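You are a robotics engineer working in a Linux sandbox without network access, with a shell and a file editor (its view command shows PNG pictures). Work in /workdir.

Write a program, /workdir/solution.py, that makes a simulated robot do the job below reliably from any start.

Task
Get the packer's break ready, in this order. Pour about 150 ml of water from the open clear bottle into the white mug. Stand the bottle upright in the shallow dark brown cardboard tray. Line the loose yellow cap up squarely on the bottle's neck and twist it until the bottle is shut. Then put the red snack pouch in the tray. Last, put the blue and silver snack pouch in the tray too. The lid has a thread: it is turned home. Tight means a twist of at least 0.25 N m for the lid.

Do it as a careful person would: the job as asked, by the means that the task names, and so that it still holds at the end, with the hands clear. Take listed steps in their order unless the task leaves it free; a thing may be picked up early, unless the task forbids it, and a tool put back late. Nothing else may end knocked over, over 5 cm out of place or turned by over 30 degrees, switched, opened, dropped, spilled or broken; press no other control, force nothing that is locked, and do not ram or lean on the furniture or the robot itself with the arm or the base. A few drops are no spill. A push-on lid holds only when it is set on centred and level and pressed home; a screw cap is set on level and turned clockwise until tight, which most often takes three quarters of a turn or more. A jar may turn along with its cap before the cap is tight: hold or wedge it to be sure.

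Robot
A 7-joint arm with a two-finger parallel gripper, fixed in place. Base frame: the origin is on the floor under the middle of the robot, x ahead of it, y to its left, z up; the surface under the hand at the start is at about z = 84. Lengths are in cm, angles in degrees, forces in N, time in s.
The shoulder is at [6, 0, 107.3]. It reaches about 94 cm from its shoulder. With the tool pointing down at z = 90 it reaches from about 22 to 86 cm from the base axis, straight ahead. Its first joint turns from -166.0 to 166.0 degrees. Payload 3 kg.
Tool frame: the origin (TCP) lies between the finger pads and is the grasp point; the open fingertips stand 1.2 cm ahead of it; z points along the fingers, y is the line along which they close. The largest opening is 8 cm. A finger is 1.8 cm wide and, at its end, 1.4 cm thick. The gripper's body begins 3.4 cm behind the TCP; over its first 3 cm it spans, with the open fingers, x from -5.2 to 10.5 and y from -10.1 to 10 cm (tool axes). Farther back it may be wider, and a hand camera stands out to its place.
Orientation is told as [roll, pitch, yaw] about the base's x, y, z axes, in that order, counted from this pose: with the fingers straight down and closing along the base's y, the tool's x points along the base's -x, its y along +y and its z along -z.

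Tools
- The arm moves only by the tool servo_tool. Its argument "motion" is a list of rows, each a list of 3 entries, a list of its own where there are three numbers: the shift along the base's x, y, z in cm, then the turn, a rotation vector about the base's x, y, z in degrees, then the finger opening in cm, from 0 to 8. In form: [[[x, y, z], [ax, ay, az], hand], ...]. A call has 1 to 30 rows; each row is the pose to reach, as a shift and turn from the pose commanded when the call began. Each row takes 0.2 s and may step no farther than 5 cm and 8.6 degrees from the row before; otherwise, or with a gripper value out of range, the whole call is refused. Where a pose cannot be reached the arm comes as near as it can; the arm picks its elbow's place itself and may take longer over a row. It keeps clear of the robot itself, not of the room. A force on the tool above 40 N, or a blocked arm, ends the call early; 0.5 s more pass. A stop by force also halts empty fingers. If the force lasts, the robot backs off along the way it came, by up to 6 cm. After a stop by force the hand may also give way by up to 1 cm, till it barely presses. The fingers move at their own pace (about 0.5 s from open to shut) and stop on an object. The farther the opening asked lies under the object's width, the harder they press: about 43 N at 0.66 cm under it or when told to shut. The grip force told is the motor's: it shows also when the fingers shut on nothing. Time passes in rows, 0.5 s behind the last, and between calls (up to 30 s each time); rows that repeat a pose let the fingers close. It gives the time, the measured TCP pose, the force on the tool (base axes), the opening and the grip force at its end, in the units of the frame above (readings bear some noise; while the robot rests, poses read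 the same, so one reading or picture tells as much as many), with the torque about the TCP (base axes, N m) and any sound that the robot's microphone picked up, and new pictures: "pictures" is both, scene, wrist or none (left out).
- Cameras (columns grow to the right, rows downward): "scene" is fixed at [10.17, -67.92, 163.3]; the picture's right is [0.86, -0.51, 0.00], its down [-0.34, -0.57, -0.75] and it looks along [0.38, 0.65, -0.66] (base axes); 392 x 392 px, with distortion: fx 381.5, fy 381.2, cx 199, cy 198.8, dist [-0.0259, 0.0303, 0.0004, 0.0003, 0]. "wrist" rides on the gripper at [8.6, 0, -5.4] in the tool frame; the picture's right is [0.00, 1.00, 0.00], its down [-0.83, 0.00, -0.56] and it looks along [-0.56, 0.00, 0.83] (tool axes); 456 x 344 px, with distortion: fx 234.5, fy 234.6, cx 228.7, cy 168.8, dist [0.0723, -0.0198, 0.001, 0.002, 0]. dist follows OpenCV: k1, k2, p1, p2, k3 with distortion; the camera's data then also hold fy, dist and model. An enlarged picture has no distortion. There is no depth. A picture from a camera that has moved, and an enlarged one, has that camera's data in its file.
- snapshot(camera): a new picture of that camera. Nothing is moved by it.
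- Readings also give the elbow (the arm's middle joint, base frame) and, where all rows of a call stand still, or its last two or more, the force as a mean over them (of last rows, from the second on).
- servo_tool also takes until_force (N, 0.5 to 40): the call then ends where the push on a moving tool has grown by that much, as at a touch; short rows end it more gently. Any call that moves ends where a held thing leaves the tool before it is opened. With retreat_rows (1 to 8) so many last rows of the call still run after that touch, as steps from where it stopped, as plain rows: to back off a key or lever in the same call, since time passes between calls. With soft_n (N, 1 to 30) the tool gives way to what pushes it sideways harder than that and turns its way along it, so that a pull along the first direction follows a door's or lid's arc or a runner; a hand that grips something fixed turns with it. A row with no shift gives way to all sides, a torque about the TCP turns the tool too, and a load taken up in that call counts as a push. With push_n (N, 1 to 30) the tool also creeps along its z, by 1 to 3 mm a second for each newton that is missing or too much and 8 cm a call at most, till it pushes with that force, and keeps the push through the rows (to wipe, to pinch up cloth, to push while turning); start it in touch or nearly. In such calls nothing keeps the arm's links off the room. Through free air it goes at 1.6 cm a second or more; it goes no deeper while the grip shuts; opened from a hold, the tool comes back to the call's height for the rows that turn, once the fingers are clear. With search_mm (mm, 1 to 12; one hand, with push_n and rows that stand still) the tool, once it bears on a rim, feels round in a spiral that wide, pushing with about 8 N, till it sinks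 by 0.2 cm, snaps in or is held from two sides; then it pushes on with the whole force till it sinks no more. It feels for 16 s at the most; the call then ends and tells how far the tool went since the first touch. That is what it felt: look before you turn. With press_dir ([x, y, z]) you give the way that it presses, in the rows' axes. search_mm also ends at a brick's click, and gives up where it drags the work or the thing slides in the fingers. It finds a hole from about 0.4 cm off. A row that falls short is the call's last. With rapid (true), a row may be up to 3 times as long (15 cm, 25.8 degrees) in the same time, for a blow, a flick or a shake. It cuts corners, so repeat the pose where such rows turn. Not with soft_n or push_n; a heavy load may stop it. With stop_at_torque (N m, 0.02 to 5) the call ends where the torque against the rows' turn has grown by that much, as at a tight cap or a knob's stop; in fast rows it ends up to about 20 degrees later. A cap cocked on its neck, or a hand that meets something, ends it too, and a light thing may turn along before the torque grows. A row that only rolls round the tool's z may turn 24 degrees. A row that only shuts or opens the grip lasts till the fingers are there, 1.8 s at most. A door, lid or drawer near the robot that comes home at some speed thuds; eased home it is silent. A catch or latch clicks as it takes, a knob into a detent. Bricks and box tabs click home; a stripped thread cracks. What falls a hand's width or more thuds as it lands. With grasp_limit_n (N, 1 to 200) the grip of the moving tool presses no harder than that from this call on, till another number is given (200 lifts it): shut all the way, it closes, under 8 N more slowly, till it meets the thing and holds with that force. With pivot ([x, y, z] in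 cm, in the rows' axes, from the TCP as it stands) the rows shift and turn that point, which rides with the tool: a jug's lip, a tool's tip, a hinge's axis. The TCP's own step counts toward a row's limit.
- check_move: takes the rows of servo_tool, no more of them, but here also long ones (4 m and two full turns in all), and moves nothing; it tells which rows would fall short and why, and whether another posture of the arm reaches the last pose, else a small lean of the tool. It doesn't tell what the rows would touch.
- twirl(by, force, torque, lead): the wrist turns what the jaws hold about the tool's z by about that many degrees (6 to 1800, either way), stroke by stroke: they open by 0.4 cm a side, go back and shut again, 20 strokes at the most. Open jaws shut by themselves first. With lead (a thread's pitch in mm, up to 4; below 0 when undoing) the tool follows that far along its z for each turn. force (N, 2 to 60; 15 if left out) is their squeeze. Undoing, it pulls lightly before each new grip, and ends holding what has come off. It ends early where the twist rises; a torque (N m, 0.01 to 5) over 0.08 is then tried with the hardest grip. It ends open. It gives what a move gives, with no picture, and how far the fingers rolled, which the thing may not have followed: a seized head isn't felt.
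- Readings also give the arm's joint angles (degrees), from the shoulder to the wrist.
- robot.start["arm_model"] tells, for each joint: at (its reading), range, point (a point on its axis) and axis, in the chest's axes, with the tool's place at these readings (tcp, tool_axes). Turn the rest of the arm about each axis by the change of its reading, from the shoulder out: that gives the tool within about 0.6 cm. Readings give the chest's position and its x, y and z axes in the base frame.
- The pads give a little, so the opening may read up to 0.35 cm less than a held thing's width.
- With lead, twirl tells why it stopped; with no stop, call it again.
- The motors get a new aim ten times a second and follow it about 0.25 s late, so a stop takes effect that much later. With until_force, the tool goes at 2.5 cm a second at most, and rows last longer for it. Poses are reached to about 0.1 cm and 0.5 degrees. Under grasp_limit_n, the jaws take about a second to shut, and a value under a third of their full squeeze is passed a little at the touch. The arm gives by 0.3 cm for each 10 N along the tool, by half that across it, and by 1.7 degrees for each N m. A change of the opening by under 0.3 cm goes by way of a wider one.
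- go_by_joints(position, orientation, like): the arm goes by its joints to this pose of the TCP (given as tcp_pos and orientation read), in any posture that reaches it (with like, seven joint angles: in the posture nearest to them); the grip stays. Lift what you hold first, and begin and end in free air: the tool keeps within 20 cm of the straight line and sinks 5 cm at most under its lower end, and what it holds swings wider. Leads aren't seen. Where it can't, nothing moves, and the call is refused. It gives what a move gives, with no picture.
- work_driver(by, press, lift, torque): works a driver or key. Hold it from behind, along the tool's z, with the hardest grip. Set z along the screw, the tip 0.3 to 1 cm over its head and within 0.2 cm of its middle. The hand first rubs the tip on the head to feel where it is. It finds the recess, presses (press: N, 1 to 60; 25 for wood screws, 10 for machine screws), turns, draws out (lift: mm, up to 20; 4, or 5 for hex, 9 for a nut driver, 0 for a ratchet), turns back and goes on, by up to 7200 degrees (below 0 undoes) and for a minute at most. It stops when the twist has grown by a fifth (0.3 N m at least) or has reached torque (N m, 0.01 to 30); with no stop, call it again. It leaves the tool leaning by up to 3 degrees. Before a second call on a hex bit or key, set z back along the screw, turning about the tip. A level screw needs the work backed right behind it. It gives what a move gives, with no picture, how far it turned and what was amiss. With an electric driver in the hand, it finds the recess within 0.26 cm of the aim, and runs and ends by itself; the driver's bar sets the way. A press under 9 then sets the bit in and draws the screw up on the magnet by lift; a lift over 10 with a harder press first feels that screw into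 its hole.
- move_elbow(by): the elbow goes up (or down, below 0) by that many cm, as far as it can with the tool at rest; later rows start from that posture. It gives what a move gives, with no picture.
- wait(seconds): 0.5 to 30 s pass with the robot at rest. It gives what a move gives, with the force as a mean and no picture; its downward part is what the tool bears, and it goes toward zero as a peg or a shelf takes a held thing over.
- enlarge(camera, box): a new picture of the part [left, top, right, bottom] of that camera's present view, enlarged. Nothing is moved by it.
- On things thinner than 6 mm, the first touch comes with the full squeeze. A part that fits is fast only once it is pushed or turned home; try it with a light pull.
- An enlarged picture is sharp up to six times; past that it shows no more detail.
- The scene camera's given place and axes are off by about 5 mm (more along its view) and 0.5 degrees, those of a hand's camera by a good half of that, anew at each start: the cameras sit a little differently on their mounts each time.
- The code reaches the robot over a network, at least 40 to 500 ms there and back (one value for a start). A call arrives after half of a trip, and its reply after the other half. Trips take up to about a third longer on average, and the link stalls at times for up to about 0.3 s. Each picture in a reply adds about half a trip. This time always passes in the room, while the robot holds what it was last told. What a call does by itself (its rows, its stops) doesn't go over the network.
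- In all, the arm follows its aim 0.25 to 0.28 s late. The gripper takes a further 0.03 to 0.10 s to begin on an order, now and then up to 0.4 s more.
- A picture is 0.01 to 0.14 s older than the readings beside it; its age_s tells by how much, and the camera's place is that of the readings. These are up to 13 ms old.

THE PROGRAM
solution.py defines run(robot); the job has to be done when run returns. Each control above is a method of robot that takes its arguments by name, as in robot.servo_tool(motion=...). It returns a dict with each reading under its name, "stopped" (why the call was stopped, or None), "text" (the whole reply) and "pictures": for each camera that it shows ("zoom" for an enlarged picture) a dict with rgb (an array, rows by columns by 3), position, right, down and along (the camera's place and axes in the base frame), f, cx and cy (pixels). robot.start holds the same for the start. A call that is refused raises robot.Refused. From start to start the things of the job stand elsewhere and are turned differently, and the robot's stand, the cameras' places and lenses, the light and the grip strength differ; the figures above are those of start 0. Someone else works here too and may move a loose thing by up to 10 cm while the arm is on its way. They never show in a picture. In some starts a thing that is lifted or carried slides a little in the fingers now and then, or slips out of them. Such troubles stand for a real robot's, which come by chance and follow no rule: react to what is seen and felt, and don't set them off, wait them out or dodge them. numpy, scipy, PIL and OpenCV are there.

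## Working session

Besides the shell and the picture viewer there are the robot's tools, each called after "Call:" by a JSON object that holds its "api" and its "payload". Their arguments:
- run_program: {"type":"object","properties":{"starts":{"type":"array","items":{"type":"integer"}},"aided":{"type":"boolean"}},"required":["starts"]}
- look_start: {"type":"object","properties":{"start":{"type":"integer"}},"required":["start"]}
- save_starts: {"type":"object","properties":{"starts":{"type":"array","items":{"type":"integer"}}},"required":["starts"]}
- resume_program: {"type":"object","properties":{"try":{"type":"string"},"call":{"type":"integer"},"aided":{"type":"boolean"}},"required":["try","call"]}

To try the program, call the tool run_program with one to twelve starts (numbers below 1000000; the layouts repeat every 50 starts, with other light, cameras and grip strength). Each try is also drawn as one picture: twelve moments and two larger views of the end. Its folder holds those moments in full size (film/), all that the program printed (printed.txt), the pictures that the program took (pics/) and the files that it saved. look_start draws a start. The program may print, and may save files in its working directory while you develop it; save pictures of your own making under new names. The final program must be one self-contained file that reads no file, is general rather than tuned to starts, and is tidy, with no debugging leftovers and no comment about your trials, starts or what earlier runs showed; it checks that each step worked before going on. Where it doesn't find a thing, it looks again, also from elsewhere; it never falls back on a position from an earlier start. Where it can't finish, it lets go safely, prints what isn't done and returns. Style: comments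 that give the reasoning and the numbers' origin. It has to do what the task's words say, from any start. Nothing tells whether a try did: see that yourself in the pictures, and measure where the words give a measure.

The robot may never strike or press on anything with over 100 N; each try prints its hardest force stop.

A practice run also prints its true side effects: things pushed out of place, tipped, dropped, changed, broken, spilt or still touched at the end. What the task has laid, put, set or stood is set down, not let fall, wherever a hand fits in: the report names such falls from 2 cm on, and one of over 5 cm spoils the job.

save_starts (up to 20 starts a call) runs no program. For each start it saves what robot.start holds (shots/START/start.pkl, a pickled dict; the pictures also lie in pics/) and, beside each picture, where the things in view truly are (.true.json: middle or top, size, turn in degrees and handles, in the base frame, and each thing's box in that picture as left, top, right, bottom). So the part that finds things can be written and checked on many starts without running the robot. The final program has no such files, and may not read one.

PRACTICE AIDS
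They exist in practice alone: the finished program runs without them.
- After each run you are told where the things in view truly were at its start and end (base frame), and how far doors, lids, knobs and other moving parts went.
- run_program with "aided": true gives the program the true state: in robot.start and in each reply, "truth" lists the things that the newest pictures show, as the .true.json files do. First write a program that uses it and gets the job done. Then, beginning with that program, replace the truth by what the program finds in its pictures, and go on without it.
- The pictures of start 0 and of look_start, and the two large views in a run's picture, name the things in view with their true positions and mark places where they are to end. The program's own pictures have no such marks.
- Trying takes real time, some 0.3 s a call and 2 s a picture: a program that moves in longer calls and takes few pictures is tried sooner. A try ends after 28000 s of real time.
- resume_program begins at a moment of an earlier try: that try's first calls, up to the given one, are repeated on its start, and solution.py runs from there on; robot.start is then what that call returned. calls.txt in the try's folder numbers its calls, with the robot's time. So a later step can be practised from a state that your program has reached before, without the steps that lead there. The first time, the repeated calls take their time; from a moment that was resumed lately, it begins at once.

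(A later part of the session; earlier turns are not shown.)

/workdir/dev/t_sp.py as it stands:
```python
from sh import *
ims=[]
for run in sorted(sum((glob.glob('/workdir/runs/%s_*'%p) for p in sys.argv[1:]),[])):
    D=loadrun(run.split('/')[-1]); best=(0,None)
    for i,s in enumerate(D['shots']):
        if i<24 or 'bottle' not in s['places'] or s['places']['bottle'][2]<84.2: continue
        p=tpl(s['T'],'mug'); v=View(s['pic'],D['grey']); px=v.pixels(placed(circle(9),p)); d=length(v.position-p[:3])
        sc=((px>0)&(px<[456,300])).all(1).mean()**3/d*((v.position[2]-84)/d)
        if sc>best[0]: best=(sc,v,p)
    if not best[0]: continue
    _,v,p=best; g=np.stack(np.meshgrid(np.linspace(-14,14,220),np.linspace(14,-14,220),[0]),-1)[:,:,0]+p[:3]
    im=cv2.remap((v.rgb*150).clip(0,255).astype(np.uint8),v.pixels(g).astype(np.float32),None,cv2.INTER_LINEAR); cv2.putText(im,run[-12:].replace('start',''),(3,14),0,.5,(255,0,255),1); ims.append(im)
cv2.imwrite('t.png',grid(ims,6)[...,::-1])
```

```bash
cd /workdir; cat src/p6_job.py
```

```text
# ------------------------------------------------------------------ the job

WATER = 150.0           # ml, from the task
ML_PER_NEWTON = 1000 / 9.81
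# Tipped by 78.5 degrees, the bottle keeps 4.1 N of itself and water; each further degree lets 21 ml go.
BRIM_TIP, BRIM_WEIGHT, ML_PER_DEGREE = 78.5, 4.1, 21.0
THREAD = 250            # degrees that the cap runs freely
PITCH = 0.45            # and the cm by which it sinks in a full turn
# A stroke stops exactly at the twist that it is given. The first tries for plenty; if the bottle
# slips before that, the others settle for the task's 0.25 N m and a margin for the twist at rest.
TWISTS = (0.33, 0.3, 0.28, 0.28)
CRAMPED = 20            # a cost of stowing the pouches at which the bottle had better make room


class Job(Worker):
    """The steps of the task. Each may be run again after a Trouble, and then goes on from where things are."""

    def __init__(self, robot):
        super().__init__(robot)
        self.full_weight = None
        self.turned = 0
        self.reached_for = dict.fromkeys(POUCH_SLICES, 0)

    def find_things(self):
        self.survey([name for name in LOOKS if name not in self.room.places])

    def pour_water(self):
        """Pour by weight, in shrinking helpings, since what is too much cannot be taken back."""
        self.take('bottle', BOTTLE_HOLDS)
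        yaw, side = self.go_over('mug', lambda mug: pour_options(self.load, mug)).details
        self.check_hold(3 * UP)
        tip = 0.1

        def tip_to(goal, swing):
            nonlocal tip
            angles, tip = np.linspace(tip, goal, int(abs(goal - tip) / swing) + 2), goal
            self.travel([pouring_pose(self.load, self.room.places['mug'], yaw, side * angle) for angle in angles])

        tip_to(55, 4)
        weight = self.arm.weigh(25)
        self.full_weight = self.full_weight or weight
        brim = BRIM_TIP + (BRIM_WEIGHT - weight) * ML_PER_NEWTON / ML_PER_DEGREE
        tip_to(np.clip(brim, 58, 90), 2)
        for share in (0.6, 0.8, 0.9, 1, 1, 1, 1, 1):
            missing = WATER - (self.full_weight - weight) * ML_PER_NEWTON
            if missing < 7:                 # as fine as the weighing
                break
            tip_to(min(tip + share * missing / ML_PER_DEGREE, 100), 0.3)
            self.arm.weigh(6)               # the stream dies down
            weight = self.arm.weigh(20)
        tip_to(0.1, 4)
        if missing >= 7:
            raise Trouble(f'{missing:.0f} ml of the water are still missing')

    def corner_costs(self):
        """For each corner of the tray, how hard a bottle in it makes the rest of the job."""
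        room = self.room.supposing(cap=None)
        stowage, costs = Stowage(room, ['red', 'blue']), {}
        for corner in CORNERS:
            then = room.supposing(bottle=corner_place(room.places['tray'], corner, 0))
            screwing = then.plans(screw_options(CAP_HOLD, then.places['bottle']), ignore=['bottle'])
            costs[corner] = screwing[0].cost + min(stowage.least_cost(then), CRAMPED) / 3 if screwing else NO_WAY
        return costs

    def spot_in_tray(self, name):
        """[x, y] of a thing in the tray's own axes."""
        tray = self.room.places['tray']
        return ((placed(np.array([[0, 0, 5]]), self.room.places[name])[0] - tray[:3]) @ axes_of(tray))[:2]

    def in_tray(self, name):
        return (abs(self.spot_in_tray(name)) < TRAY_HALF).all()

    def confirm_in_tray(self, name):
        self.inspect(name)
        self.inspect('tray')
        if not self.in_tray(name):
            raise Trouble(f'the {name} is beside the tray')

    def stand_bottle(self):
        """Stand the bottle in a corner of the tray, whose walls will keep it from turning with the cap."""
        if not self.load:
            self.take('bottle', BOTTLE_HOLDS)
        plan = self.go_over('tray', lambda tray: stand_options(self.load, tray, self.corner_costs()))
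        (corner, yaw), tray = plan.details, self.room.places['tray']
        self.travel(plan.way[1:2], rest=2)
        self.check_hold(3 * UP)
        self.travel(way_down(self.load, corner_place(tray, corner, 1.5, yaw))[2:3], step=2)
        if abs(self.set_down(10, step=0.5) - BENCH - TRAY_CARD) > 2.2:
            raise Trouble('the bottle did not come down on the floor of the tray')
        place = corner_place(tray, corner, 0.1)
        self.check(self.arm.shift(0.4 * UP))
        self.check(self.arm.shift((place[:3] - self.load_foot()) * [1, 1, 0], step=0.3))
        self.set_down(1.2, step=0.1)
        self.release(place)
        self.confirm_in_tray('bottle')

    def turn_cap_over(self):
        """Between the strokes the fingers open by only 3 mm a side, so that the cap cannot roll away."""
        plan = self.go(self.room.plans(flip_options(self.room.places['cap']), ignore=['cap']))
        if not (plan and self.close_in(CAP_HOLD, plan.details)):
            raise Trouble('no clear way to the upturned cap')
        for way in flip_strokes(self.room.places['cap'], plan.details):
            self.arm.move(way[:2], step=0.2, until_force=TOUCH)
            self.arm.grip(0)
            if self.arm.width < 1.8 * CAP_RADIUS:       # it has fallen back
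                break
            self.travel(way[2:5], step=0.5)
            self.arm.move(way[5:], step=0.1, until_force=TOUCH)
            self.arm.grip(2 * CAP_RADIUS + 0.6)
        self.let_go()

    def take_cap(self):
        for _ in range(4):
            self.inspect('cap')
            if not open_side_up(self.sightings['cap'], self.room.places['cap']):
                return self.take('cap', [(0, CAP_HOLD)])
            self.turn_cap_over()
        raise Trouble('the cap stays upside down')

    def look_at_neck(self, pose):
        self.travel([pose], step=1.5, rest=2)
        if not self.still_there('cap' if self.capped() else 'bottle'):
            raise Trouble("the bottle's top is not where it was")

    def touch_neck(self, yaw, offset, heights):
        """Set the cap down this far [ahead, aside] of the neck's middle. Returns how deep it gets."""
        neck = on_neck(self.room.places['bottle'][:3] + turn(2, yaw) @ [*offset, 0], yaw)
        for height in heights:              # each move takes up what the last has missed
            self.travel(way_to(self.load, neck, [(0, height)]), step=1.5)
        return neck[2] - 0.05 - self.set_down(heights[-1] + 1.5, step=0.1)

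    def seat_cap(self, yaw, beside):
        """Centred, the cap sinks by 6.5 mm before it meets the thread. 1.5 mm off, it stays on the rim.

        So it is tried at one spot after another: rubbing it about would drag the bottle along.
        """
        # The camera errs more ahead than aside.
        spots = sorted(0.13 * np.array(list(product(range(-3, 4), (0, 1, -1)))), key=lambda s: length(s * [1, 1.6]))
        for _ in range(4):
            # The cap may have slid in the fingers. A touch well off the middle tells its height,
            # and only with that known can one picture tell the rest.
            risen = self.touch_neck(yaw, (0, 0.7), [2])
            self.load = self.load._replace(foot=self.load.foot + risen * UP @ self.arm.axes)
            self.check(self.arm.shift(1.5 * UP))
            self.look_at_neck(beside)
            self.check_hold(heading(yaw))
            for number, spot in enumerate(spots):
                depth = self.touch_neck(yaw, spot, [0.8, 0.35] if number else [1.5, 0.8, 0.35])
                if 0.28 < depth < 1:
                    self.turned = 0
                    return
                if abs(depth) > 0.15:       # neither rim nor thread: it has slid again
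                    break
        raise Trouble('the cap does not go over the neck')

    def grip_cap(self, pose):
        self.travel([pose], step=1.5)
        self.check(self.arm.grip(0))
        if self.arm.width < 1.8 * CAP_RADIUS:
            raise Trouble('the fingers have missed the cap')

    def regrip_cap(self, yaw):
        self.look_at_neck(hand_at(CAP_HOLD, place_at(self.room.places['cap'], yaw)))
        self.grip_cap(hand_at(CAP_HOLD, place_at(self.room.places['cap'], yaw)))

    def turn_cap(self, pivot, axis, degrees, twist, **options):
        """Turn clockwise about the bottle's axis and sink with the thread. True if the twist is reached."""
        arm = self.arm
        turns = [(turn_by(-angle * axis), PITCH * angle / 360) for angle in np.linspace(0, degrees, 8)[1:]]
        way = [(pivot + matrix @ (arm.tcp - pivot) - sink * axis, matrix @ arm.axes) for matrix, sink in turns]
        if arm.move(way, stop_at_torque=twist, **options):
            return False
        self.check('torque' in arm.stopped)
        return True

    def tighten(self, stroke, twist):
        """A stroke with the bottle wedged. True if the twist is reached.

        Flat on the card, the bottle slips at 0.0075 N m for each N of press. Leant by 2.5 degrees
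        it stands on its edge and tries to roll, at right angles to the lean. That is aimed
        into the corner, where it jams and bears twice as much.
        """
        arm, tray, cap = self.arm, self.room.places['tray'], self.room.places['cap'][:3]
        corner = np.sign(self.spot_in_tray('bottle'))
        foot = corner_place(tray, corner, 0)[:3]
        lean = turn(2, tray[3] - 65) @ [*corner, 0] / np.sqrt(2)
        tilt = turn_by(2.5 * np.cross(UP, lean))
        upright, leant = (foot + (cap[2] - foot[2]) * axis for axis in (UP, tilt @ UP))
        self.travel([(leant + tilt @ (arm.tcp - cap), tilt @ arm.axes)], step=0.25)
        self.press(min(1.1 * arm.squeeze, 29))      # more would slide the pads down, or stop the arm
        tight = self.turn_cap(leant, tilt @ UP, min(stroke, 70), twist - min(arm.mean_twist(), 0.1), swing=2.6)
        arm.move([(upright + tilt.T @ (arm.tcp - leant) + arm.force / STIFFNESS, tilt.T @ arm.axes)], step=0.4)
        cap[:2] = upright[:2]
        return tight

    def screw_cap(self):
        """Put the cap on and turn it home, stroke by stroke."""
        if not self.capped():
            self.take_cap()
        options = screw_options(self.load or CAP_HOLD, self.room.places['bottle'])
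        plan = self.go(self.room.plans(options, ignore=['bottle', 'cap']))
        if not plan:
            raise Trouble("no clear way to the bottle's neck")
        yaw, stroke = plan.details
        self.look_at_neck(plan.way[0])
        if self.load:
            self.seat_cap(yaw, plan.way[1])
            self.room.places['cap'], self.load = place_at(self.load_foot()), None
        else:
            self.travel(way_in(CAP_HOLD, self.room.places['cap'], yaw)[3:4], step=2)
            self.regrip_cap(yaw)
        while self.turned < THREAD:
            degrees, cap = min(stroke, THREAD - self.turned), self.room.places['cap']
            self.press(8)
            if self.turn_cap(cap[:3], UP, degrees, TWISTS[0]):
                raise Trouble('the cap jams on the neck')
            self.turned += degrees
            cap[2] -= PITCH * degrees / 360
            self.arm.shift(self.arm.force / STIFFNESS)
            self.arm.grip(5)
            self.regrip_cap(yaw)
        for twist in TWISTS:
            self.press(5)
            tight = self.tighten(stroke, twist)
            self.arm.grip(5)
            if tight:
                break
            self.regrip_cap(yaw)
        else:
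            raise Trouble('the cap does not get tight')
        self.travel(plan.way[2::-2], step=2)
        self.arm.grip(8)
        self.confirm_in_tray('cap')
        if not self.capped():
            raise Trouble('the cap is not on the bottle')

    def make_room(self, stowage):
        """Where the shut bottle bars the pouches' way in, carry it by its cap to another spot in the tray."""
        room, tray, cap = self.room, self.room.places['tray'], self.room.places['cap']
        cost, _ = next(stowage.workable(room), (np.inf, None))
        if cost < CRAMPED:
            return
        places = [corner_place(tray, spot, 0.4) for spot in product((-1, -0.5, 0, 0.5, 1), (-1, 1))]
        shifts = [(stowage.least_cost(room.supposing(bottle=place, cap=None)), (place - cap)[:3] * [1, 1, 0])
                  for place in places
                  if room.thing_distance(np.linspace(place[:3], room.places['bottle'][:3]) + UP,
                                         ignore=['bottle', 'tray']).min() > BOTTLE_RADIUS]
        plans = room.plans(shift_options(cap, shifts), ignore=['bottle', 'cap'])
        plan = self.go([plan for plan in plans if plan.cost < cost - 3])
        if plan:
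            self.look_at_neck(plan.way[1])
            self.grip_cap(plan.way[2])
            self.check(self.arm.shift(0.4 * UP))
            self.check(self.arm.shift(plan.details, step=0.5, rest=3))
            self.arm.shift(-UP, step=0.1, until_force=TOUCH)
            self.arm.grip(8)
            for name in ('cap', 'bottle'):
                room.places[name][:3] += plan.details
            self.travel(plan.way[4:], step=2)
            self.confirm_in_tray('bottle')

    def stow(self, *names):
        """Stand the first of these pouches in the tray, leaving room for the other."""
        name = names[0]
        self.inspect(name)
        if self.in_tray(name):
            return
        self.reached_for[name] += 1
        if self.room.places[name][4] and (self.reached_for[name] > 2 or not self.grips(name, pouch_holds(name))):
            self.drag_clear(name)
        stowage = Stowage(self.room, names)
        self.make_room(stowage)
        plans = stowage.plans(self.room, 8)
        holds = [(plan.cost, plan.details[0]) for plan in plans if plan.cost < plans[0].cost + 3]
        if not holds:
            raise Trouble('no spot in the tray can be reached')
        if not self.grips(name, holds):
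            self.take(name, pouch_holds(name))
            self.put_aside(lambda place: min([NO_WAY] + [plan.cost for plan in
                                                         self.room.plans(grip_options(holds[:1], place))]))
            self.inspect(name)
        self.grasp(name, holds)
        plans = Stowage(self.room, names, self.load).plans(self.room, 20)
        self.lift()
        plan = self.go(plans)
        if not plan:
            raise Trouble('no clear way to a free spot in the tray')
        if not self.still_there('cap'):     # the pouch hides most of the tray
            raise Trouble('the tray or the bottle has been moved')
        self.travel(plan.way[1:3], step=2.5)
        if self.set_down(10, step=0.4) > BENCH + 3.5:
            raise Trouble('the pouch did not come down on the floor of the tray')
        self.release(*plan.details[1:])
        self.confirm_in_tray(name)

    def attempt(self, step, things):
        """Run a step. After a Trouble, empty the hand, look at its things anew and try again."""
        for tries_left in range(4, -1, -1):
            try:
                step()
                return True
            except (Trouble, self.robot.Refused) as trouble:
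                print('Trouble:', trouble)
            with suppress(Trouble, self.robot.Refused):
                self.let_go()
            try:
                for name in things if tries_left else ():
                    self.inspect(name)
            except (Trouble, self.robot.Refused) as trouble:
                print('Trouble:', trouble)
                break
        return False


def run(robot):
    job = Job(robot)
    steps = [('finding the things', job.find_things, []),
             ('pouring the water', job.pour_water, ['mug', 'bottle']),
             ('standing the bottle in the tray', job.stand_bottle, ['tray', 'bottle']),
             ('shutting the bottle', job.screw_cap, ['tray', 'cap', 'bottle']),
             ('putting the red pouch in the tray', lambda: job.stow('red', 'blue'), ['tray', 'bottle']),
             ('putting the blue pouch in the tray', lambda: job.stow('blue'), ['tray', 'bottle', 'red'])]
    for number, (_, step, things) in enumerate(steps):
        if not job.attempt(step, things):
            print('Not done:', ', '.join(label for label, _, _ in steps[number:]))
            return
    print('The break is ready.')
```

```bash
cd /workdir; cat src/p1_see.py
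```

```text
# ------------------------------------------------------------------ pictures

# The wrist camera on the hand, from the robot's data: its place, and its right, down and along.
CAMERA_AT = np.array([8.64, 0.0, -5.39])
CAMERA_AXES = np.array([[0, 1, 0], [-0.8269, 0, -0.5624], [-0.5624, 0, 0.8269]])


def grey_of(pictures):
    """What grey looks like to a camera: floor, fingers and robot make up its pale pixels."""
    rgb = np.concatenate([picture['rgb'][::3, ::3].reshape(-1, 3) for picture in pictures]).astype(float)
    grey = np.median(rgb[(rgb.min(1) > 0.65 * rgb.max(1)) & (rgb.max(1) > np.median(rgb))], axis=0)
    return grey / grey[1]


def through_lens(picture, seen):
    """Pixels of points that are given in a camera's own axes."""
    depth = np.maximum(seen[..., 2], 0.01)
    x, y = seen[..., 0] / depth, seen[..., 1] / depth
    k1, k2, p1, p2 = picture.get('dist', np.zeros(4))[:4]
    x, y = np.clip(x, -9, 9), np.clip(y, -9, 9)
    r2 = np.minimum(x * x + y * y, 2.5)     # beyond the corners the polynomial would fold back
    gain = 1 + k1 * r2 + k2 * r2 * r2
    u = picture['f'] * (x * gain + 2 * p1 * x * y + p2 * (r2 + 2 * x * x))
    v = picture.get('fy', picture['f']) * (y * gain + 2 * p2 * x * y + p1 * (r2 + 2 * y * y))
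    return np.stack([u + picture['cx'], v + picture['cy']], axis=-1) - 0.5     # to pixel centres


def sample(image, pixels):
    """Values between the pixels; NaN outside the picture."""
    return ndimage.map_coordinates(image, [pixels[..., 1], pixels[..., 0]], order=1, cval=np.nan)


def climb(score, start, steps):
    """The parameters near `start` with the highest score."""
    simplex = np.vstack([start, start + np.diag(steps)])
    return minimize(lambda x: -score(x), start, method='Nelder-Mead',
                    options={'initial_simplex': simplex, 'xatol': 0.002, 'fatol': 1e-4}).x


def camera_seat(pictures):
    """How the wrist camera sits off its stated place: [right, down, along, roll].

    It is off by more than the cap has play on the neck. The open hand's dark pads stay
    put while the bench goes by, so the median picture shows them as a sharp target.
    """
    shade = np.median([np.log(picture['rgb'].mean(-1) + 8) for picture in pictures], axis=0)
    pad = np.array([[0.9, 4, 1.1], [0.9, 4.93, 1.1], [0.9, 4.93, -0.35],
                    [-1.06, 4.93, -0.35], [-1.06, 4, -0.35]])   # its outline, in tool axes
    corners = (np.array([pad, pad[::-1] * [1, -1, 1]]) - CAMERA_AT) @ CAMERA_AXES.T
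    along = np.linspace(0.15, 0.85, 8)[:, None, None, None]

    def contrast(seat, image, gap):
        pixels = through_lens(pictures[0], (corners - seat[:3]) @ turn(2, seat[3]))
        edges = np.diff(pixels, axis=1)
        outward = gap * edges[..., ::-1] * [1, -1] / length(edges)[..., None]
        points = pixels[:, :-1] + along * edges
        return np.nan_to_num(np.tanh(sample(image, points + outward) - sample(image, points - outward))).mean()

    seat = np.zeros(4)
    for gap in (8, 4, 2, 1):                # pixels: from coarse to fine
        image = cv2.GaussianBlur(shade, (0, 0), 0.7 * gap)
        seat = climb(lambda s: contrast(s, image, gap), seat, [0.03 * gap] * 3 + [0.3])
    return seat


class View:
    """A picture, its camera's true pose, and how much each pixel looks like each paint."""

    def __init__(self, picture, grey, seat=np.zeros(4)):
        axes = np.array([picture['right'], picture['down'], picture['along']])
        self.picture = picture
        self.position = picture['position'] + seat[:3] @ axes
        self.axes = turn(2, -seat[3]) @ axes
        # Colours are freed of the camera's cast and scaled so that the wood's red is 1.
        rgb = cv2.GaussianBlur((picture['rgb'] / grey).astype(np.float32), (0, 0), 0.5)
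        wood = rgb[..., 0][rgb[..., 0] > 2.5 * rgb[..., 2] + 15]
        self.rgb = rgb / float(np.median(wood) if wood.size > 2000 else 1.5 * rgb.mean())
        self.clear = np.ones(rgb.shape[:2], np.uint8)

        r, g, b = np.moveaxis(self.rgb, -1, 0)
        value, pale = self.rgb.max(-1), self.rgb.min(-1)
        chroma = value - pale
        saturation = chroma / (value + 0.02)
        hue = np.degrees(np.arctan2(0.866 * (g - b), r - (g + b) / 2))
        # The wood has hue 35 at saturation 0.88 and gets redder where glare pales it.
        # Tint counts from that line: wood 0 +- 2, tray 8, cap and cream 10 to 19, red -27.
        tint = hue - 35.2 - 21 * (saturation - 0.88)
        yellowish = ramp(tint, 3, 9) * ramp(tint, 32, 24)
        # Wood in deep shadow is red too, but darker than 0.35.
        red = ramp(tint, -8, -16) * ramp(tint, -60, -45) * ramp(saturation, 0.35, 0.55) * ramp(value, 0.24, 0.42)
        cream = yellowish * ramp(g - b, 0.14, 0.2) * ramp(saturation, 0.75, 0.6)
        blue = ramp((b - r) / (value + 0.1), 0.1, 0.3) * ramp((g - r) / (value + 0.1), 0.05, 0.15)
        self.paints = {
            'yellow': yellowish * np.minimum(chroma, 0.8) / 0.8,
            'cap': yellowish * np.maximum(ramp(chroma, 0.6, 0.85),
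                                          ramp(saturation, 0.55, 0.7) * ramp(value, 0.12, 0.25)),
            'white': np.log(pale + 0.4) * ramp(saturation, 0.45, 0.2).clip(pale < 0.6, 1),
            'shade': np.log(r + 0.05),
            'grey': ramp(saturation, 0.4, 0.2),
            'card': ramp(saturation, 0.72, 0.52) * ramp(saturation, 0.12, 0.22)
            * ramp(value, 1.15, 0.9) * ramp(tint, 20, 15),
            'red': red,
            'red or cream': cv2.morphologyEx(np.maximum(red, cream), cv2.MORPH_CLOSE, np.ones((3, 3))),
            'blue': blue,
            'blue or silver': np.maximum(blue, ramp(saturation, 0.55, 0.35))}

    def pixels(self, points):
        return through_lens(self.picture, (points - self.position) @ self.axes.T)

    def pixel_size(self, point):
        return length(point - self.position) / self.picture['f']

    def hide(self, points):
        """Leave out what lies behind a convex body, such as a finger or what the hand holds."""
        outline = cv2.convexHull(self.pixels(points).round().astype(np.int32))
        cv2.fillConvexPoly(self.clear, outline, 0)
        for paint in self.paints.values():
            paint[self.clear == 0] = np.nan

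    def read(self, paint, points):
        return sample(self.paints[paint], self.pixels(points))


def finger_corners(opening):
    """Two convex bodies, in tool axes, that cover the fingers with 2 mm to spare."""
    finger = np.array([[x, opening / 2 + y, z] for x in (-1.2, 1.2)
                       for y, z in ((-0.3, 1.3), (1.6, 1.3), (-0.3, -0.6), (0.6, -3.4), (3.0, -3.4))])
    return [finger, finger * [1, -1, 1]]


def outline_of(name):
    """Points, in its own axes, of a convex body that covers a carried thing."""
    if name in POUCH_SLICES:
        return pouch_skin(name, POUCH_SLICES[name][:, 0], 0.5)
    rings = {'bottle': ((3.3, 0), (3.3, 12), (1.4, BOTTLE_HEIGHT)), 'cap': ((1.9, 0), (1.9, CAP_HEIGHT))}
    return np.concatenate([circle(*ring) for ring in rings[name]])


# ------------------------------------------------------------------ finding the things
# Each *_match takes a view, an array of places and a gap in cm. It returns, for each place,
# a row of probes that are near 1 where the picture agrees and NaN where it shows nothing.

def outline_match(view, paint, places, gap, edge, outward, height, bevel=0.0):
    """Paint just inside an upright prism's outline and none just outside.

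    Where a wall faces the camera the outline is its foot, elsewhere its top.
    """
    edge, outward = placed(edge, places), placed(outward, places * [0, 0, 0, 1, 1])
    top = ((view.position - edge) * outward).sum(-1) < 0
    edge += top[..., None] * (height * UP - bevel * outward)
    outward[..., 2] = np.where(top, 0.7, -0.7)
    return view.read(paint, edge - gap * outward) - view.read(paint, edge + gap * outward)


def ridge_match(view, paint, places, gap, radius, height):
    """By how much a level circle has more of a paint than its inner and outer side."""
    inner, on, outer = (view.read(paint, placed(circle(radius + side, height), places))
                        for side in (-gap, 0, gap))
    return on - inner, on - outer


def cap_match(view, places, gap):
    """On the bottle, the ring right under the cap makes its yellow outline longer."""
    over_ring = places[0, 2] - (BENCH + TRAY_CARD + RING_HEIGHT)
    skirt = over_ring if 0 < over_ring < 1.5 else 0
    shape = circle(CAP_RADIUS, count=40), circle(1, count=40)
    colour = outline_match(view, 'cap', places - place_at(skirt * UP), gap, *shape, CAP_HEIGHT + skirt, CAP_BEVEL)
    if length(view.position - places[0, :3]) > 16:
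        return colour
    # So close, the hand's shadow drowns the colour in noise, but a step in brightness remains.
    return (colour + np.tanh(4 * abs(outline_match(view, 'shade', places, gap, *shape, CAP_HEIGHT, CAP_BEVEL)))) / 2


def open_side_up(views, cap):
    """A cap's top only gets darker toward its edge. Its inside is a third darker than the rim, or more."""
    spokes = placed(np.linspace(circle(0.3, CAP_HEIGHT), circle(CAP_RADIUS, CAP_HEIGHT), 14), cap)
    shade = np.hstack([view.read('shade', spokes) for view in views])
    return np.nanmean((shade - np.minimum.accumulate(shade)).max(0)) > 0.14


def tray_match(view, places, gap):
    outward = np.repeat(circle(1, count=4), 9, axis=0)
    edge = outward + np.cross(UP, outward) * np.tile(np.linspace(-0.9, 0.9, 9), 4)[:, None]
    return outline_match(view, 'card', places, gap, edge * [*TRAY_HALF, 0], outward, TRAY_HEIGHT)


def bottle_match(view, places, gap):
    """The clear bottle is known by its yellow ring. From close beside it, that is a band 4 mm high."""
    toward = view.position - places[:, :3] - RING_HEIGHT * UP
    if toward[:, 2].mean() > 5:
        return 2 * np.minimum(*ridge_match(view, 'yellow', places, 0.45, RING_RADIUS, RING_HEIGHT))
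    places = places.copy()
    places[:, 3] = np.degrees(np.arctan2(toward[:, 1], toward[:, 0]))
    edge = np.repeat(RING_RADIUS * heading([-75, -45, -15, 15, 45, 75]), 2, axis=0) + RING_HEIGHT * UP
    outward = np.array([[0, -1, 0]] * 2 + [UP, -UP] * 4 + [[0, 1, 0]] * 2)
    edge += 0.2 * outward * UP
    return (view.read('cap', placed(edge - min(gap, 0.2) * outward, places))
            - view.read('cap', placed(edge + gap * outward, places)))


def mug_match(view, places, gap):
    """A bright rim round a colourless inside, and a handle, which gives the yaw."""
    rim = np.tanh(sum(ridge_match(view, 'white', places, 0.55, MUG_RADIUS - 0.22, MUG_HEIGHT - 0.1)))
    inside = view.read('grey', placed(circle(2.5, MUG_HEIGHT), places))
    handle = np.array([[x, 0, 7.5] for x in (5.0, 5.7, 6.4)])
    left, on, right = (view.read('white', placed(handle + [0, y, 0], places)) for y in (-1.3, 0, 1.3))
    return np.hstack([rim * inside, np.tanh(on - np.maximum(left, right))])


def silhouette_match(view, paint, places, gap, name, heights):
    """Paint just inside the outline of some slices of a pouch, and none just outside.

    The outline runs through both sides of each slice and the farthest points in twelve directions.
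    """
    skin, count = placed(pouch_skin(name, heights), places), len(heights)
    sight = skin.mean(1) - view.position
    aside = np.cross(sight, axes_of(places)[..., 2])
    across = np.stack([aside, np.cross(aside, sight)], axis=1)
    outward = circle(1, count=12)[:, :2] @ (across / length(across)[..., None])
    rays = skin - view.position
    reach = rays / (rays @ sight[..., None]) @ np.swapaxes(outward, 1, 2)
    sides = reach[..., ::6].reshape(len(places), count, -1, 2)
    sides = sides.argmax(2) + sides.shape[2] * np.arange(count)[:, None]
    edge = np.take_along_axis(skin, np.hstack([reach.argmax(1), sides.reshape(len(places), -1)])[..., None], 1)
    outward = np.hstack([outward] + [outward[:, ::6]] * count)
    return view.read(paint, edge - gap * outward) - view.read(paint, edge + gap * outward)


def red_match(view, places, gap):
    return np.hstack([silhouette_match(view, 'red or cream', places, gap, 'red', np.linspace(0.3, 13.8, 10)),
                      view.read('red', placed(pouch_skin('red', (1, 7), -0.6)[::2], places))])


def blue_match(view, places, gap):
    """Only its top is blue all over, and glare on the bench looks much like the silver."""
    return np.hstack([silhouette_match(view, 'blue or silver', places, gap, 'blue', np.linspace(0.3, 10.8, 8)),
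                      silhouette_match(view, 'blue', places, gap, 'blue', np.linspace(7.4, 10.8, 5)),
                      view.read('blue', placed(pouch_skin('blue', (8, 10), -0.6)[::2], places))])


# How a thing is found. Seen from above, at `height` over its foot, it has `paint` at the
# radii `on` and none at the radii `off`. That gives its place to within `spread`; `match`,
# whose model is good to `gap`, then fits it from so many `yaws` and must reach `enough`.
Looks = namedtuple('Looks', 'paint height on off spread match gap yaws enough')
LOOKS = {
    'bottle': Looks('yellow', RING_HEIGHT, [1.5], [0.9, 2.1], 0.4, bottle_match, 0.1, 1, 0.33),
    'mug': Looks('white', MUG_HEIGHT, [3.7], [3.0, 4.4], 0.5, mug_match, 0.3, 4, 0.4),
    'tray': Looks('card', 4.0, [2, 4, 6], [13, 15], 4.0, tray_match, 0.3, 2, 0.45),
    'cap': Looks('cap', 0.7, [0.5, 1.2], [2.6], 0.8, cap_match, 0.07, 1, 0.4),
    'red': Looks('red', 5.0, [1, 2, 3], [7], 3.2, red_match, 0.35, 4, 0.36),
    'blue': Looks('blue', 9.0, [0.7, 1.5], [5], 2.4, blue_match, 0.35, 4, 0.42)}


def likely_spots(views, looks, centre, reach, count):
    """The best few [x, y] within reach of centre, from all views laid onto one level plane."""
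    cell = 0.25
    span = np.arange(-reach - max(looks.off), reach + max(looks.off), cell)
    plane = centre + np.stack(np.meshgrid(span, span, [looks.height], indexing='ij'), -1)[:, :, 0]
    total, seen = np.zeros((2,) + plane.shape[:2])
    for view in views:
        paint = view.read(looks.paint, plane)
        total += np.nan_to_num(paint)
        seen += np.isfinite(paint)
    size = int(max(looks.off) / cell) + 1
    radius = cell * np.hypot(*np.mgrid[-size:size + 1, -size:size + 1])
    on, off = (sum(abs(radius - r) < 0.7 * cell for r in radii) for radii in (looks.on, looks.off))
    response = cv2.filter2D(total / np.maximum(seen, min(len(views), 3)), -1, on / on.sum() - off / off.sum())
    peaks = (response == ndimage.maximum_filter(response, size)) & (response > 0.01)
    # Farther off than the arm could ever get, the room has its look-alikes.
    peaks &= (length((plane - centre)[..., :2]) < reach) & (length((plane - SHOULDER)[..., :2]) < 102)
    return plane[peaks][np.argsort(-response[peaks])[:count], :2]


def agreement(views, looks, places, gap=0.0):
    """How well the views agree with each place. Probes keep at least 1.2 pixels from an edge."""
    probes = np.hstack([looks.match(view, places, max(gap, looks.gap, 1.2 * view.pixel_size(places[0, :3])))
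                        for view in views])
    # A thing that is mostly out of sight must not win by a few lucky probes.
    least = 0.6 * probes.shape[1] / np.sqrt(len(views))
    return np.nansum(probes, 1) / np.maximum(np.isfinite(probes).sum(1), least)


def fit(views, looks, place):
    """The best place near this one and its score, by a grid that shrinks round the best."""
    shifts = np.linspace(-looks.spread, looks.spread, 9)
    step, swing = looks.spread / 4, 10.0
    turns = swing * np.arange(-4, 5) if looks.yaws > 1 else [0]
    for _ in range(8):
        places = place + np.stack(np.meshgrid(shifts, shifts, 0, turns, 0), -1).reshape(-1, 5)
        # A lying pouch is turned about its painted part, not about its foot.
        places[:, :3] += looks.height * (axes_of(place) - axes_of(places))[..., 2]
        score = agreement(views, looks, places, step)
        place = places[score.argmax()]
        step, swing = 0.6 * step, 0.6 * swing
        shifts = step * np.arange(-2, 3)
        turns = swing * np.arange(-2, 3) if looks.yaws > 1 else [0]
    return place, score.max()


def locate(views, name, near, reach):
    """The place at which the views show a thing within reach of another place, or None."""
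    looks = LOOKS[name]
    floor = near[2] - LYING * bool(near[4])
    found = [(None, looks.enough)]
    for spot in [near[:2], *likely_spots(views, looks, np.array([*near[:2], floor]), reach, 3)]:
        nearest = sorted(views, key=lambda view: length(view.position[:2] - spot))[:5]
        # A pouch that has fallen lies on its front or back, or leans on something.
        for k, tip in product(range(looks.yaws), (0, 90, -90, 60, -60) if name in POUCH_SLICES else [0]):
            guess = place_at([*spot, floor + LYING * bool(tip)], 90 * k, tip)
            guess[:2] -= looks.height * axes_of(guess)[:2, 2]
            found.append(fit(nearest, looks, guess))
            if k == tip == 0 and found[-1][1] < looks.enough / 2:       # nothing like it is here
                break
    return max(found, key=itemgetter(1))[0]


def distance_between(name, one, other):
    """How far two places of a thing are apart. A tray's or pouch's ends count too, and are alike."""
    half_length = {'tray': TRAY_HALF[0], 'red': 1.5, 'blue': 1.5}.get(name, 0)
    return length(one[:3] - other[:3]) + half_length * abs(heading(one[3] - other[3])[1])
```

```bash
cd /workdir/dev; python3 t_sp.py 036; cat sh.py; cat hook.py; cat tp.py; cat pt.py | head -60; cat pt2.py
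```

```text
# show shots: python3 dev/sh.py run cols name i j k ...
import sys,pickle,glob,numpy as np,cv2
exec(''.join(open(f).read() for f in sorted(glob.glob('/workdir/src/p*.py'))))
np.set_printoptions(precision=2,suppress=True,linewidth=200)
def loadrun(run): return pickle.load(open(glob.glob('/workdir/runs/%s/shots.pkl'%run)[0],'rb'))
class FA: pass
def mkview(D,i,noload=False):
    s=D['shots'][i]; w=Worker.__new__(Worker); w.arm=FA(); w.arm.width=s['width']; w.grey=D['grey']; w.seat=D['seat']; w.load=None if noload or not s['load'] else Load(*s['load'])
    w.room=Room(); w.room.places=s['places']
    return w.as_view(s['pic'],w.load)
def tpl(T,n):
    v=T[n]; p=np.array([*v['centre'][:2],84,v['yaw'],0])
    if n=='mug': p[:3]-=1.9*heading(p[3])
    return p
def grid(ims,cols):
    while len(ims)%cols: ims.append(ims[0]*0)
    return np.vstack([np.hstack(ims[k:k+cols]) for k in range(0,len(ims),cols)])
if __name__=='__main__':
    D=loadrun(sys.argv[1]); cols=int(sys.argv[2]); paint=sys.argv[3]; ims=[]
    for i in map(int,sys.argv[4:]):
        im=D['shots'][i]['pic']['rgb'].copy(); cv2.putText(im,str(i),(5,20),0,.7,(255,0,255),2); ims.append(im)
        if paint!='-':
            p=mkview(D,i).paints[paint]; q=np.repeat((np.nan_to_num(p)*255).clip(0,255).astype(np.uint8)[...,None],3,2); q[np.isnan(p)]=(0,0,120); ims.append(q)
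    cv2.imwrite('/workdir/dev/t.png',grid(ims,cols)[...,::-1])
def mkroom(D,i=-1):
    r=Room(); r.places={k:v.copy() for k,v in D['shots'][i]['places'].items()}
    r.clutter=ndimage.distance_transform_edt(~(np.arange(70)<D['H'][...,None]))+.2; r.mapped=True; return r
def mkroom(D,i=-1):
    r=Room(); r.places={k:v.copy() for k,v in D['shots'][15]['places'].items()}
    if D['H'].max()==0: r.map_clutter([mkview(D,k) for k in range(15)])
    else: r.clutter=ndimage.distance_transform_edt(~(np.arange(70)<D['H'][...,None]))+.2; r.mapped=True
    r.places={k:v.copy() for k,v in D['shots'][i]['places'].items()}; return r
import traceback,sys
_print=print
def print(*a): log('PRINT',*a); _print(*a)
SHOTS=[]; JOB=[]; DEPTH=[0]
def _fmt(x):
    if isinstance(x,Plan): return 'Plan(%.1f %s q%s)'%(x.cost,_fmt(x.details),x.joints.round().astype(int))
    if isinstance(x,Load): return '%s:%d/%d'%(x.name,round(np.degrees(np.arctan2(-x.axes[1,0],x.axes[1,1]))),round(np.degrees(np.arccos(np.clip(-x.axes[2,2],-1,1)))))
    if isinstance(x,tuple): return '('+','.join(map(_fmt,x))+')'
    if isinstance(x,dict): return '{'+','.join('%s:%s'%(k,_fmt(v)) for k,v in x.items())+'}'
    if isinstance(x,list): return '[%d]'%len(x)
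    if isinstance(x,float): return '%.2f'%x
    if callable(x): return 'f'
    return str(x)
def terr(n,p):
    if p is None or n not in TR: return ''
    e=p-tplace(n); m=180 if n=='tray' else 360
    return 'ERR %.2f %.2f %d'%(e[0],e[1],0 if n in('cap','bottle') else (e[3]+m/2)%m-m/2)+(' tilt%d'%TR[n]['tilt'] if TR[n]['tilt'] else '')
def tstr(n): return '%s%s y%d t%d'%(n,TR[n]['centre'],TR[n]['yaw'],TR[n]['tilt']) if n in TR else ''
def wrap(cls,name):
    f=getattr(cls,name)
    def g(s,*a,**k):
        t=time.process_time(); DEPTH[0]+=1
        if isinstance(s,Worker) and not JOB: JOB.append(s)
        try: r=f(s,*a,**k)
        finally: DEPTH[0]-=1
        j=JOB[0]; x=''
        if name in('inspect','still_there'): x=str(j.room.places[a[0]])+' '+terr(a[0],j.room.places[a[0]])
        if name=='survey': x='seat %s\n'%j.seat+'\n'.join('     %s %s %s'%(n,p,terr(n,p)) for n,p in j.room.places.items())
        if name in('lift','check_hold','set_down') and j.load: x='w%.2f sq%.0f foot%s %s'%(j.arm.width,j.arm.squeeze,j.load_foot(),tstr(j.load.name))
        log('%5.0f%s%s%s -> %s %s'%(j.arm.reply['clock'],' '*(1+DEPTH[0]),name,_fmt(a),_fmt(r),x),'cpu%.0f'%(time.process_time()-t) if time.process_time()-t>3 else '')
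        return r
    setattr(cls,name,g)
for n in 'survey inspect still_there scene_place go let_go put_aside check_hold lift set_down drag_clear'.split(): wrap(Worker,n)
for n in 'turn_cap_over corner_costs pour_water stand_bottle seat_cap tighten screw_cap stow make_room'.split(): wrap(Job,n)
wrap(Arm,'weigh'); wrap(Arm,'mean_twist')
_fit=fit; BEST=[0]
def fit(*a,**k):
    r=_fit(*a,**k); BEST[0]=max(BEST[0],r[1])
    if sys._getframe(1).f_code.co_name=='still_there': _log.write('<%.2f #%d>'%(r[1],len(SHOTS)-1))
    return r
_locate=locate
def locate(views,name,*a,**k):
    BEST[0]=0; r=_locate(views,name,*a,**k); _log.write('<%s %.2f #%d>'%(name[:3],BEST[0],len(SHOTS)-1)); return r
_asv=Worker.as_view
def as_view(s,p,*a,**k):
    SHOTS.append(dict(pic=p,width=s.arm.width,load=s.load and tuple(s.load),T={n:dict(v) for n,v in TR.items()},places={n:p.copy() for n,p in s.room.places.items()})); return _asv(s,p,*a,**k)
Worker.as_view=as_view
def snapshot(s): r=s.robot.snapshot(camera='wrist'); truth(r); return r['pictures']['wrist']
Worker.snapshot=snapshot
_move=Arm.move
def move(s,way,*a,**k):
    f0=s.force; r=_move(s,way,*a,**k)
    if 'stop_at_torque' in k: log('   TURN','F',f0.round(),s.force.round(),'T',s.reply['torque'],'w',s.width,tstr('bottle'),tstr('cap'),'rel %d'%((TR['bottle']['yaw']-TR['cap']['yaw'])%360) if 'cap' in TR else '',(s.stopped or '')[:34])
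    elif not r and 'as much as was asked' not in s.stopped: log('   STOP',s.reply['clock'],s.tcp,s.stopped)
    elif r and length(s.tcp-way[-1][0])>1.5: log('   SHORT',s.reply['clock'],s.tcp,way[-1][0],s.joints)
    return r
Arm.move=move
_tp=Arm.take_posture
def take_posture(s,q,h=2):
    try: r=_tp(s,q,h)
    except Exception as e: log('   REFUSED',h,s.joints,q); raise
    _log.write('~' if h==2 else 'HALF')
    if not r or abs(s.joints-q).max()>6: log('   POSTURE',s.reply['clock'],q.round(),s.joints.round(),s.stopped)
    return r
Arm.take_posture=take_posture
_note2=Arm.note
def note2(s,r):
    for k in r:
        if 'sound' in k or 'heard' in k: log('   SOUND',r['clock'],k,r[k])
    return _note2(s,r)
Arm.note=note2
_run=run
def run(robot):
    try: _run(robot)
    except Exception: log(traceback.format_exc()); _print("CRASH")
    finally:
        j=JOB[0]; pickle.dump(dict(shots=SHOTS,grey=j.grey,seat=j.seat,H=(j.room.clutter<0.3).sum(2),places=j.room.places),open('shots.pkl','wb'))
from sh import *
def top(r,k=4,c=None,n=60):
    c=c if c is not None else r.places['tray'][:2]*.7
    xs=c[0]+np.arange(n,-n,-1/k); ys=c[1]+np.arange(n,-n,-1/k)
    G=np.stack(np.meshgrid(xs,ys,indexing='ij'),-1); H=(r.clutter<0.3).sum(2)
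    h=ndimage.map_coordinates(H,np.moveaxis(G-MAP_CORNER[:2],-1,0),order=0); o=cv2.applyColorMap((h*5).clip(0,255).astype(np.uint8),cv2.COLORMAP_TURBO); o[h==0]=30
    for m,col in dict(bottle=(255,255,0),mug=(255,255,255),tray=(60,100,160),cap=(0,255,255),red=(0,0,255),blue=(255,100,0)).items():
        if m in r.places:
            P=r.places[m]; o[block_distance((np.dstack([G,np.full(G.shape[:2],85)])-P[:3])@turn(2,P[3]),BLOCKS[m])<.1]=col
            if m in('red','blue'): o[block_distance((np.dstack([G,np.full(G.shape[:2],95)])-P[:3])@turn(2,P[3]),BLOCKS[m])<-.3]=255
    o[abs(length(G-[6,0])-80)<.15]=90; o[length(G-[6,0])<9]=150
    return o
def hd(h): z=h.axes[2]; return '%d/%d'%(round(np.degrees(np.arctan2(-h.axes[1,0],h.axes[1,1]))),round(np.degrees(np.arccos(-z[2]))))
import sys,time,pickle
exec(''.join(open('/workdir/src/'+f).read() for f in ('p0_head.py','p1_see.py','p2_plan.py','p3_ways.py')))
np.set_printoptions(precision=1,suppress=True,linewidth=170)
L=pickle.load(open('/workdir/dev/lay.pkl','rb')); BM=np.load('/workdir/dev/benchmap.npy')
def room_of(s):
    r=Room(); r.places={k:np.r_[v,0] for k,v in L[s].items()}; c=r.places['cap']
    P=BM@turn(2,c[3]+90).T; I=np.round(P[:,:2]+c[:2]-MAP_CORNER[:2]).astype(int); ok=((I>=0)&(I<MAP_SIZE[:2])).all(1)
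    H=np.zeros(MAP_SIZE[:2]); np.maximum.at(H,tuple(I[ok].T),P[ok,2]); H=ndimage.median_filter(H,3)
    r.clutter=ndimage.distance_transform_edt(~(np.arange(MAP_SIZE[2])<H[...,None]))+.2
    return r
def f(P): return '%5.1f'%P[0].cost if P else ' NONE'


def hd(h): z=h.axes[2]; return '%d/%d'%(round(np.degrees(np.arctan2(-h.axes[1,0],h.axes[1,1]))),round(np.degrees(np.arccos(-z[2]))))
if __name__=='__main__':
  for s in map(int,sys.argv[1:]) if sys.argv[1:] else range(40):
    r=room_of(s); P=r.places; o=[]; t0=time.time(); BH=BOTTLE_HOLDS[0][1]; r=r.supposing(bottle=None)
    S=Stowage(r.supposing(cap=None),['red','blue']); o.append('%d,%d %.0fs'%(len(S.tables[0]),len(S.tables[1]),time.time()-t0))
    for c in [(1,1),(1,-1),(-1,1),(-1,-1)]:
        A=r.plans(stand_options(BH,P['tray'],{c:0}),load=BH)
        r2=r.supposing(bottle=corner_place(P['tray'],c,0),cap=None)
        B=r2.plans(screw_options(CAP_HOLD,r2.places['bottle']),ignore=['bottle'])
        t='[%4.1f'%(A[0].cost+B[0].cost) if A and B else '[--'
        if A and B:
            C=S.choices(r2)
            t+=' %4.1f %s %s'%(C[0][0],hd(C[0][1]),((C[0][2][:3]-P['tray'][:3])@turn(2,P['tray'][3]))[:2].round().astype(int)*c) if C else ' NO'
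        o.append(t+']')
    print('%2d'%s,' '.join(o),'%.0fs'%(time.time()-t0),flush=True)
exec(open('pt.py').read().split("if __name__")[0])
def hh(l): return hd(l)+'h%.1f'%-(l.foot@l.axes)[2]
if not sys.argv[1:]:
  for name in POUCH_SLICES: print([(hh(l),round(float(d),1)) for d,l in pouch_holds(name) if hd(l).split('/')[0] in('90','-90','0','180')])
for s in map(int,sys.argv[1:]):
    r=room_of(s); P=r.places; o=[]; t0=time.time(); BH=BOTTLE_HOLDS[0][1]; r=r.supposing(bottle=None)
    S=Stowage(r.supposing(cap=None),['red','blue']); res=[]
    for c in CORNERS:
        A=r.plans(stand_options(BH,P['tray'],{c:0}),load=BH)
        r2=r.supposing(bottle=corner_place(P['tray'],c,0),cap=None)
        B=r2.plans(screw_options(CAP_HOLD,r2.places['bottle']),ignore=['bottle'])
        if A and B:
            C=S.choices(r2)
            if C:
                g=r2.plans(grip_options([(0,C[0][1])],P['red']),ignore=['red'])
                res.append((A[0].cost+B[0].cost+min(C[0][0],20)/3,'%4.1f %s%s'%(C[0][0],hh(C[0][1]),'' if g else ' RESTAND')))
            else: res.append((A[0].cost+B[0].cost+7,'NO'))
    print('%2d'%s,'r%.0f t%.0f'%(length(P['red'][:2]-[6,0]),length(P['tray'][:2]-[6,0])),' | '.join('%.0f: %s'%x for x in sorted(res)[:2]),flush=True)
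```

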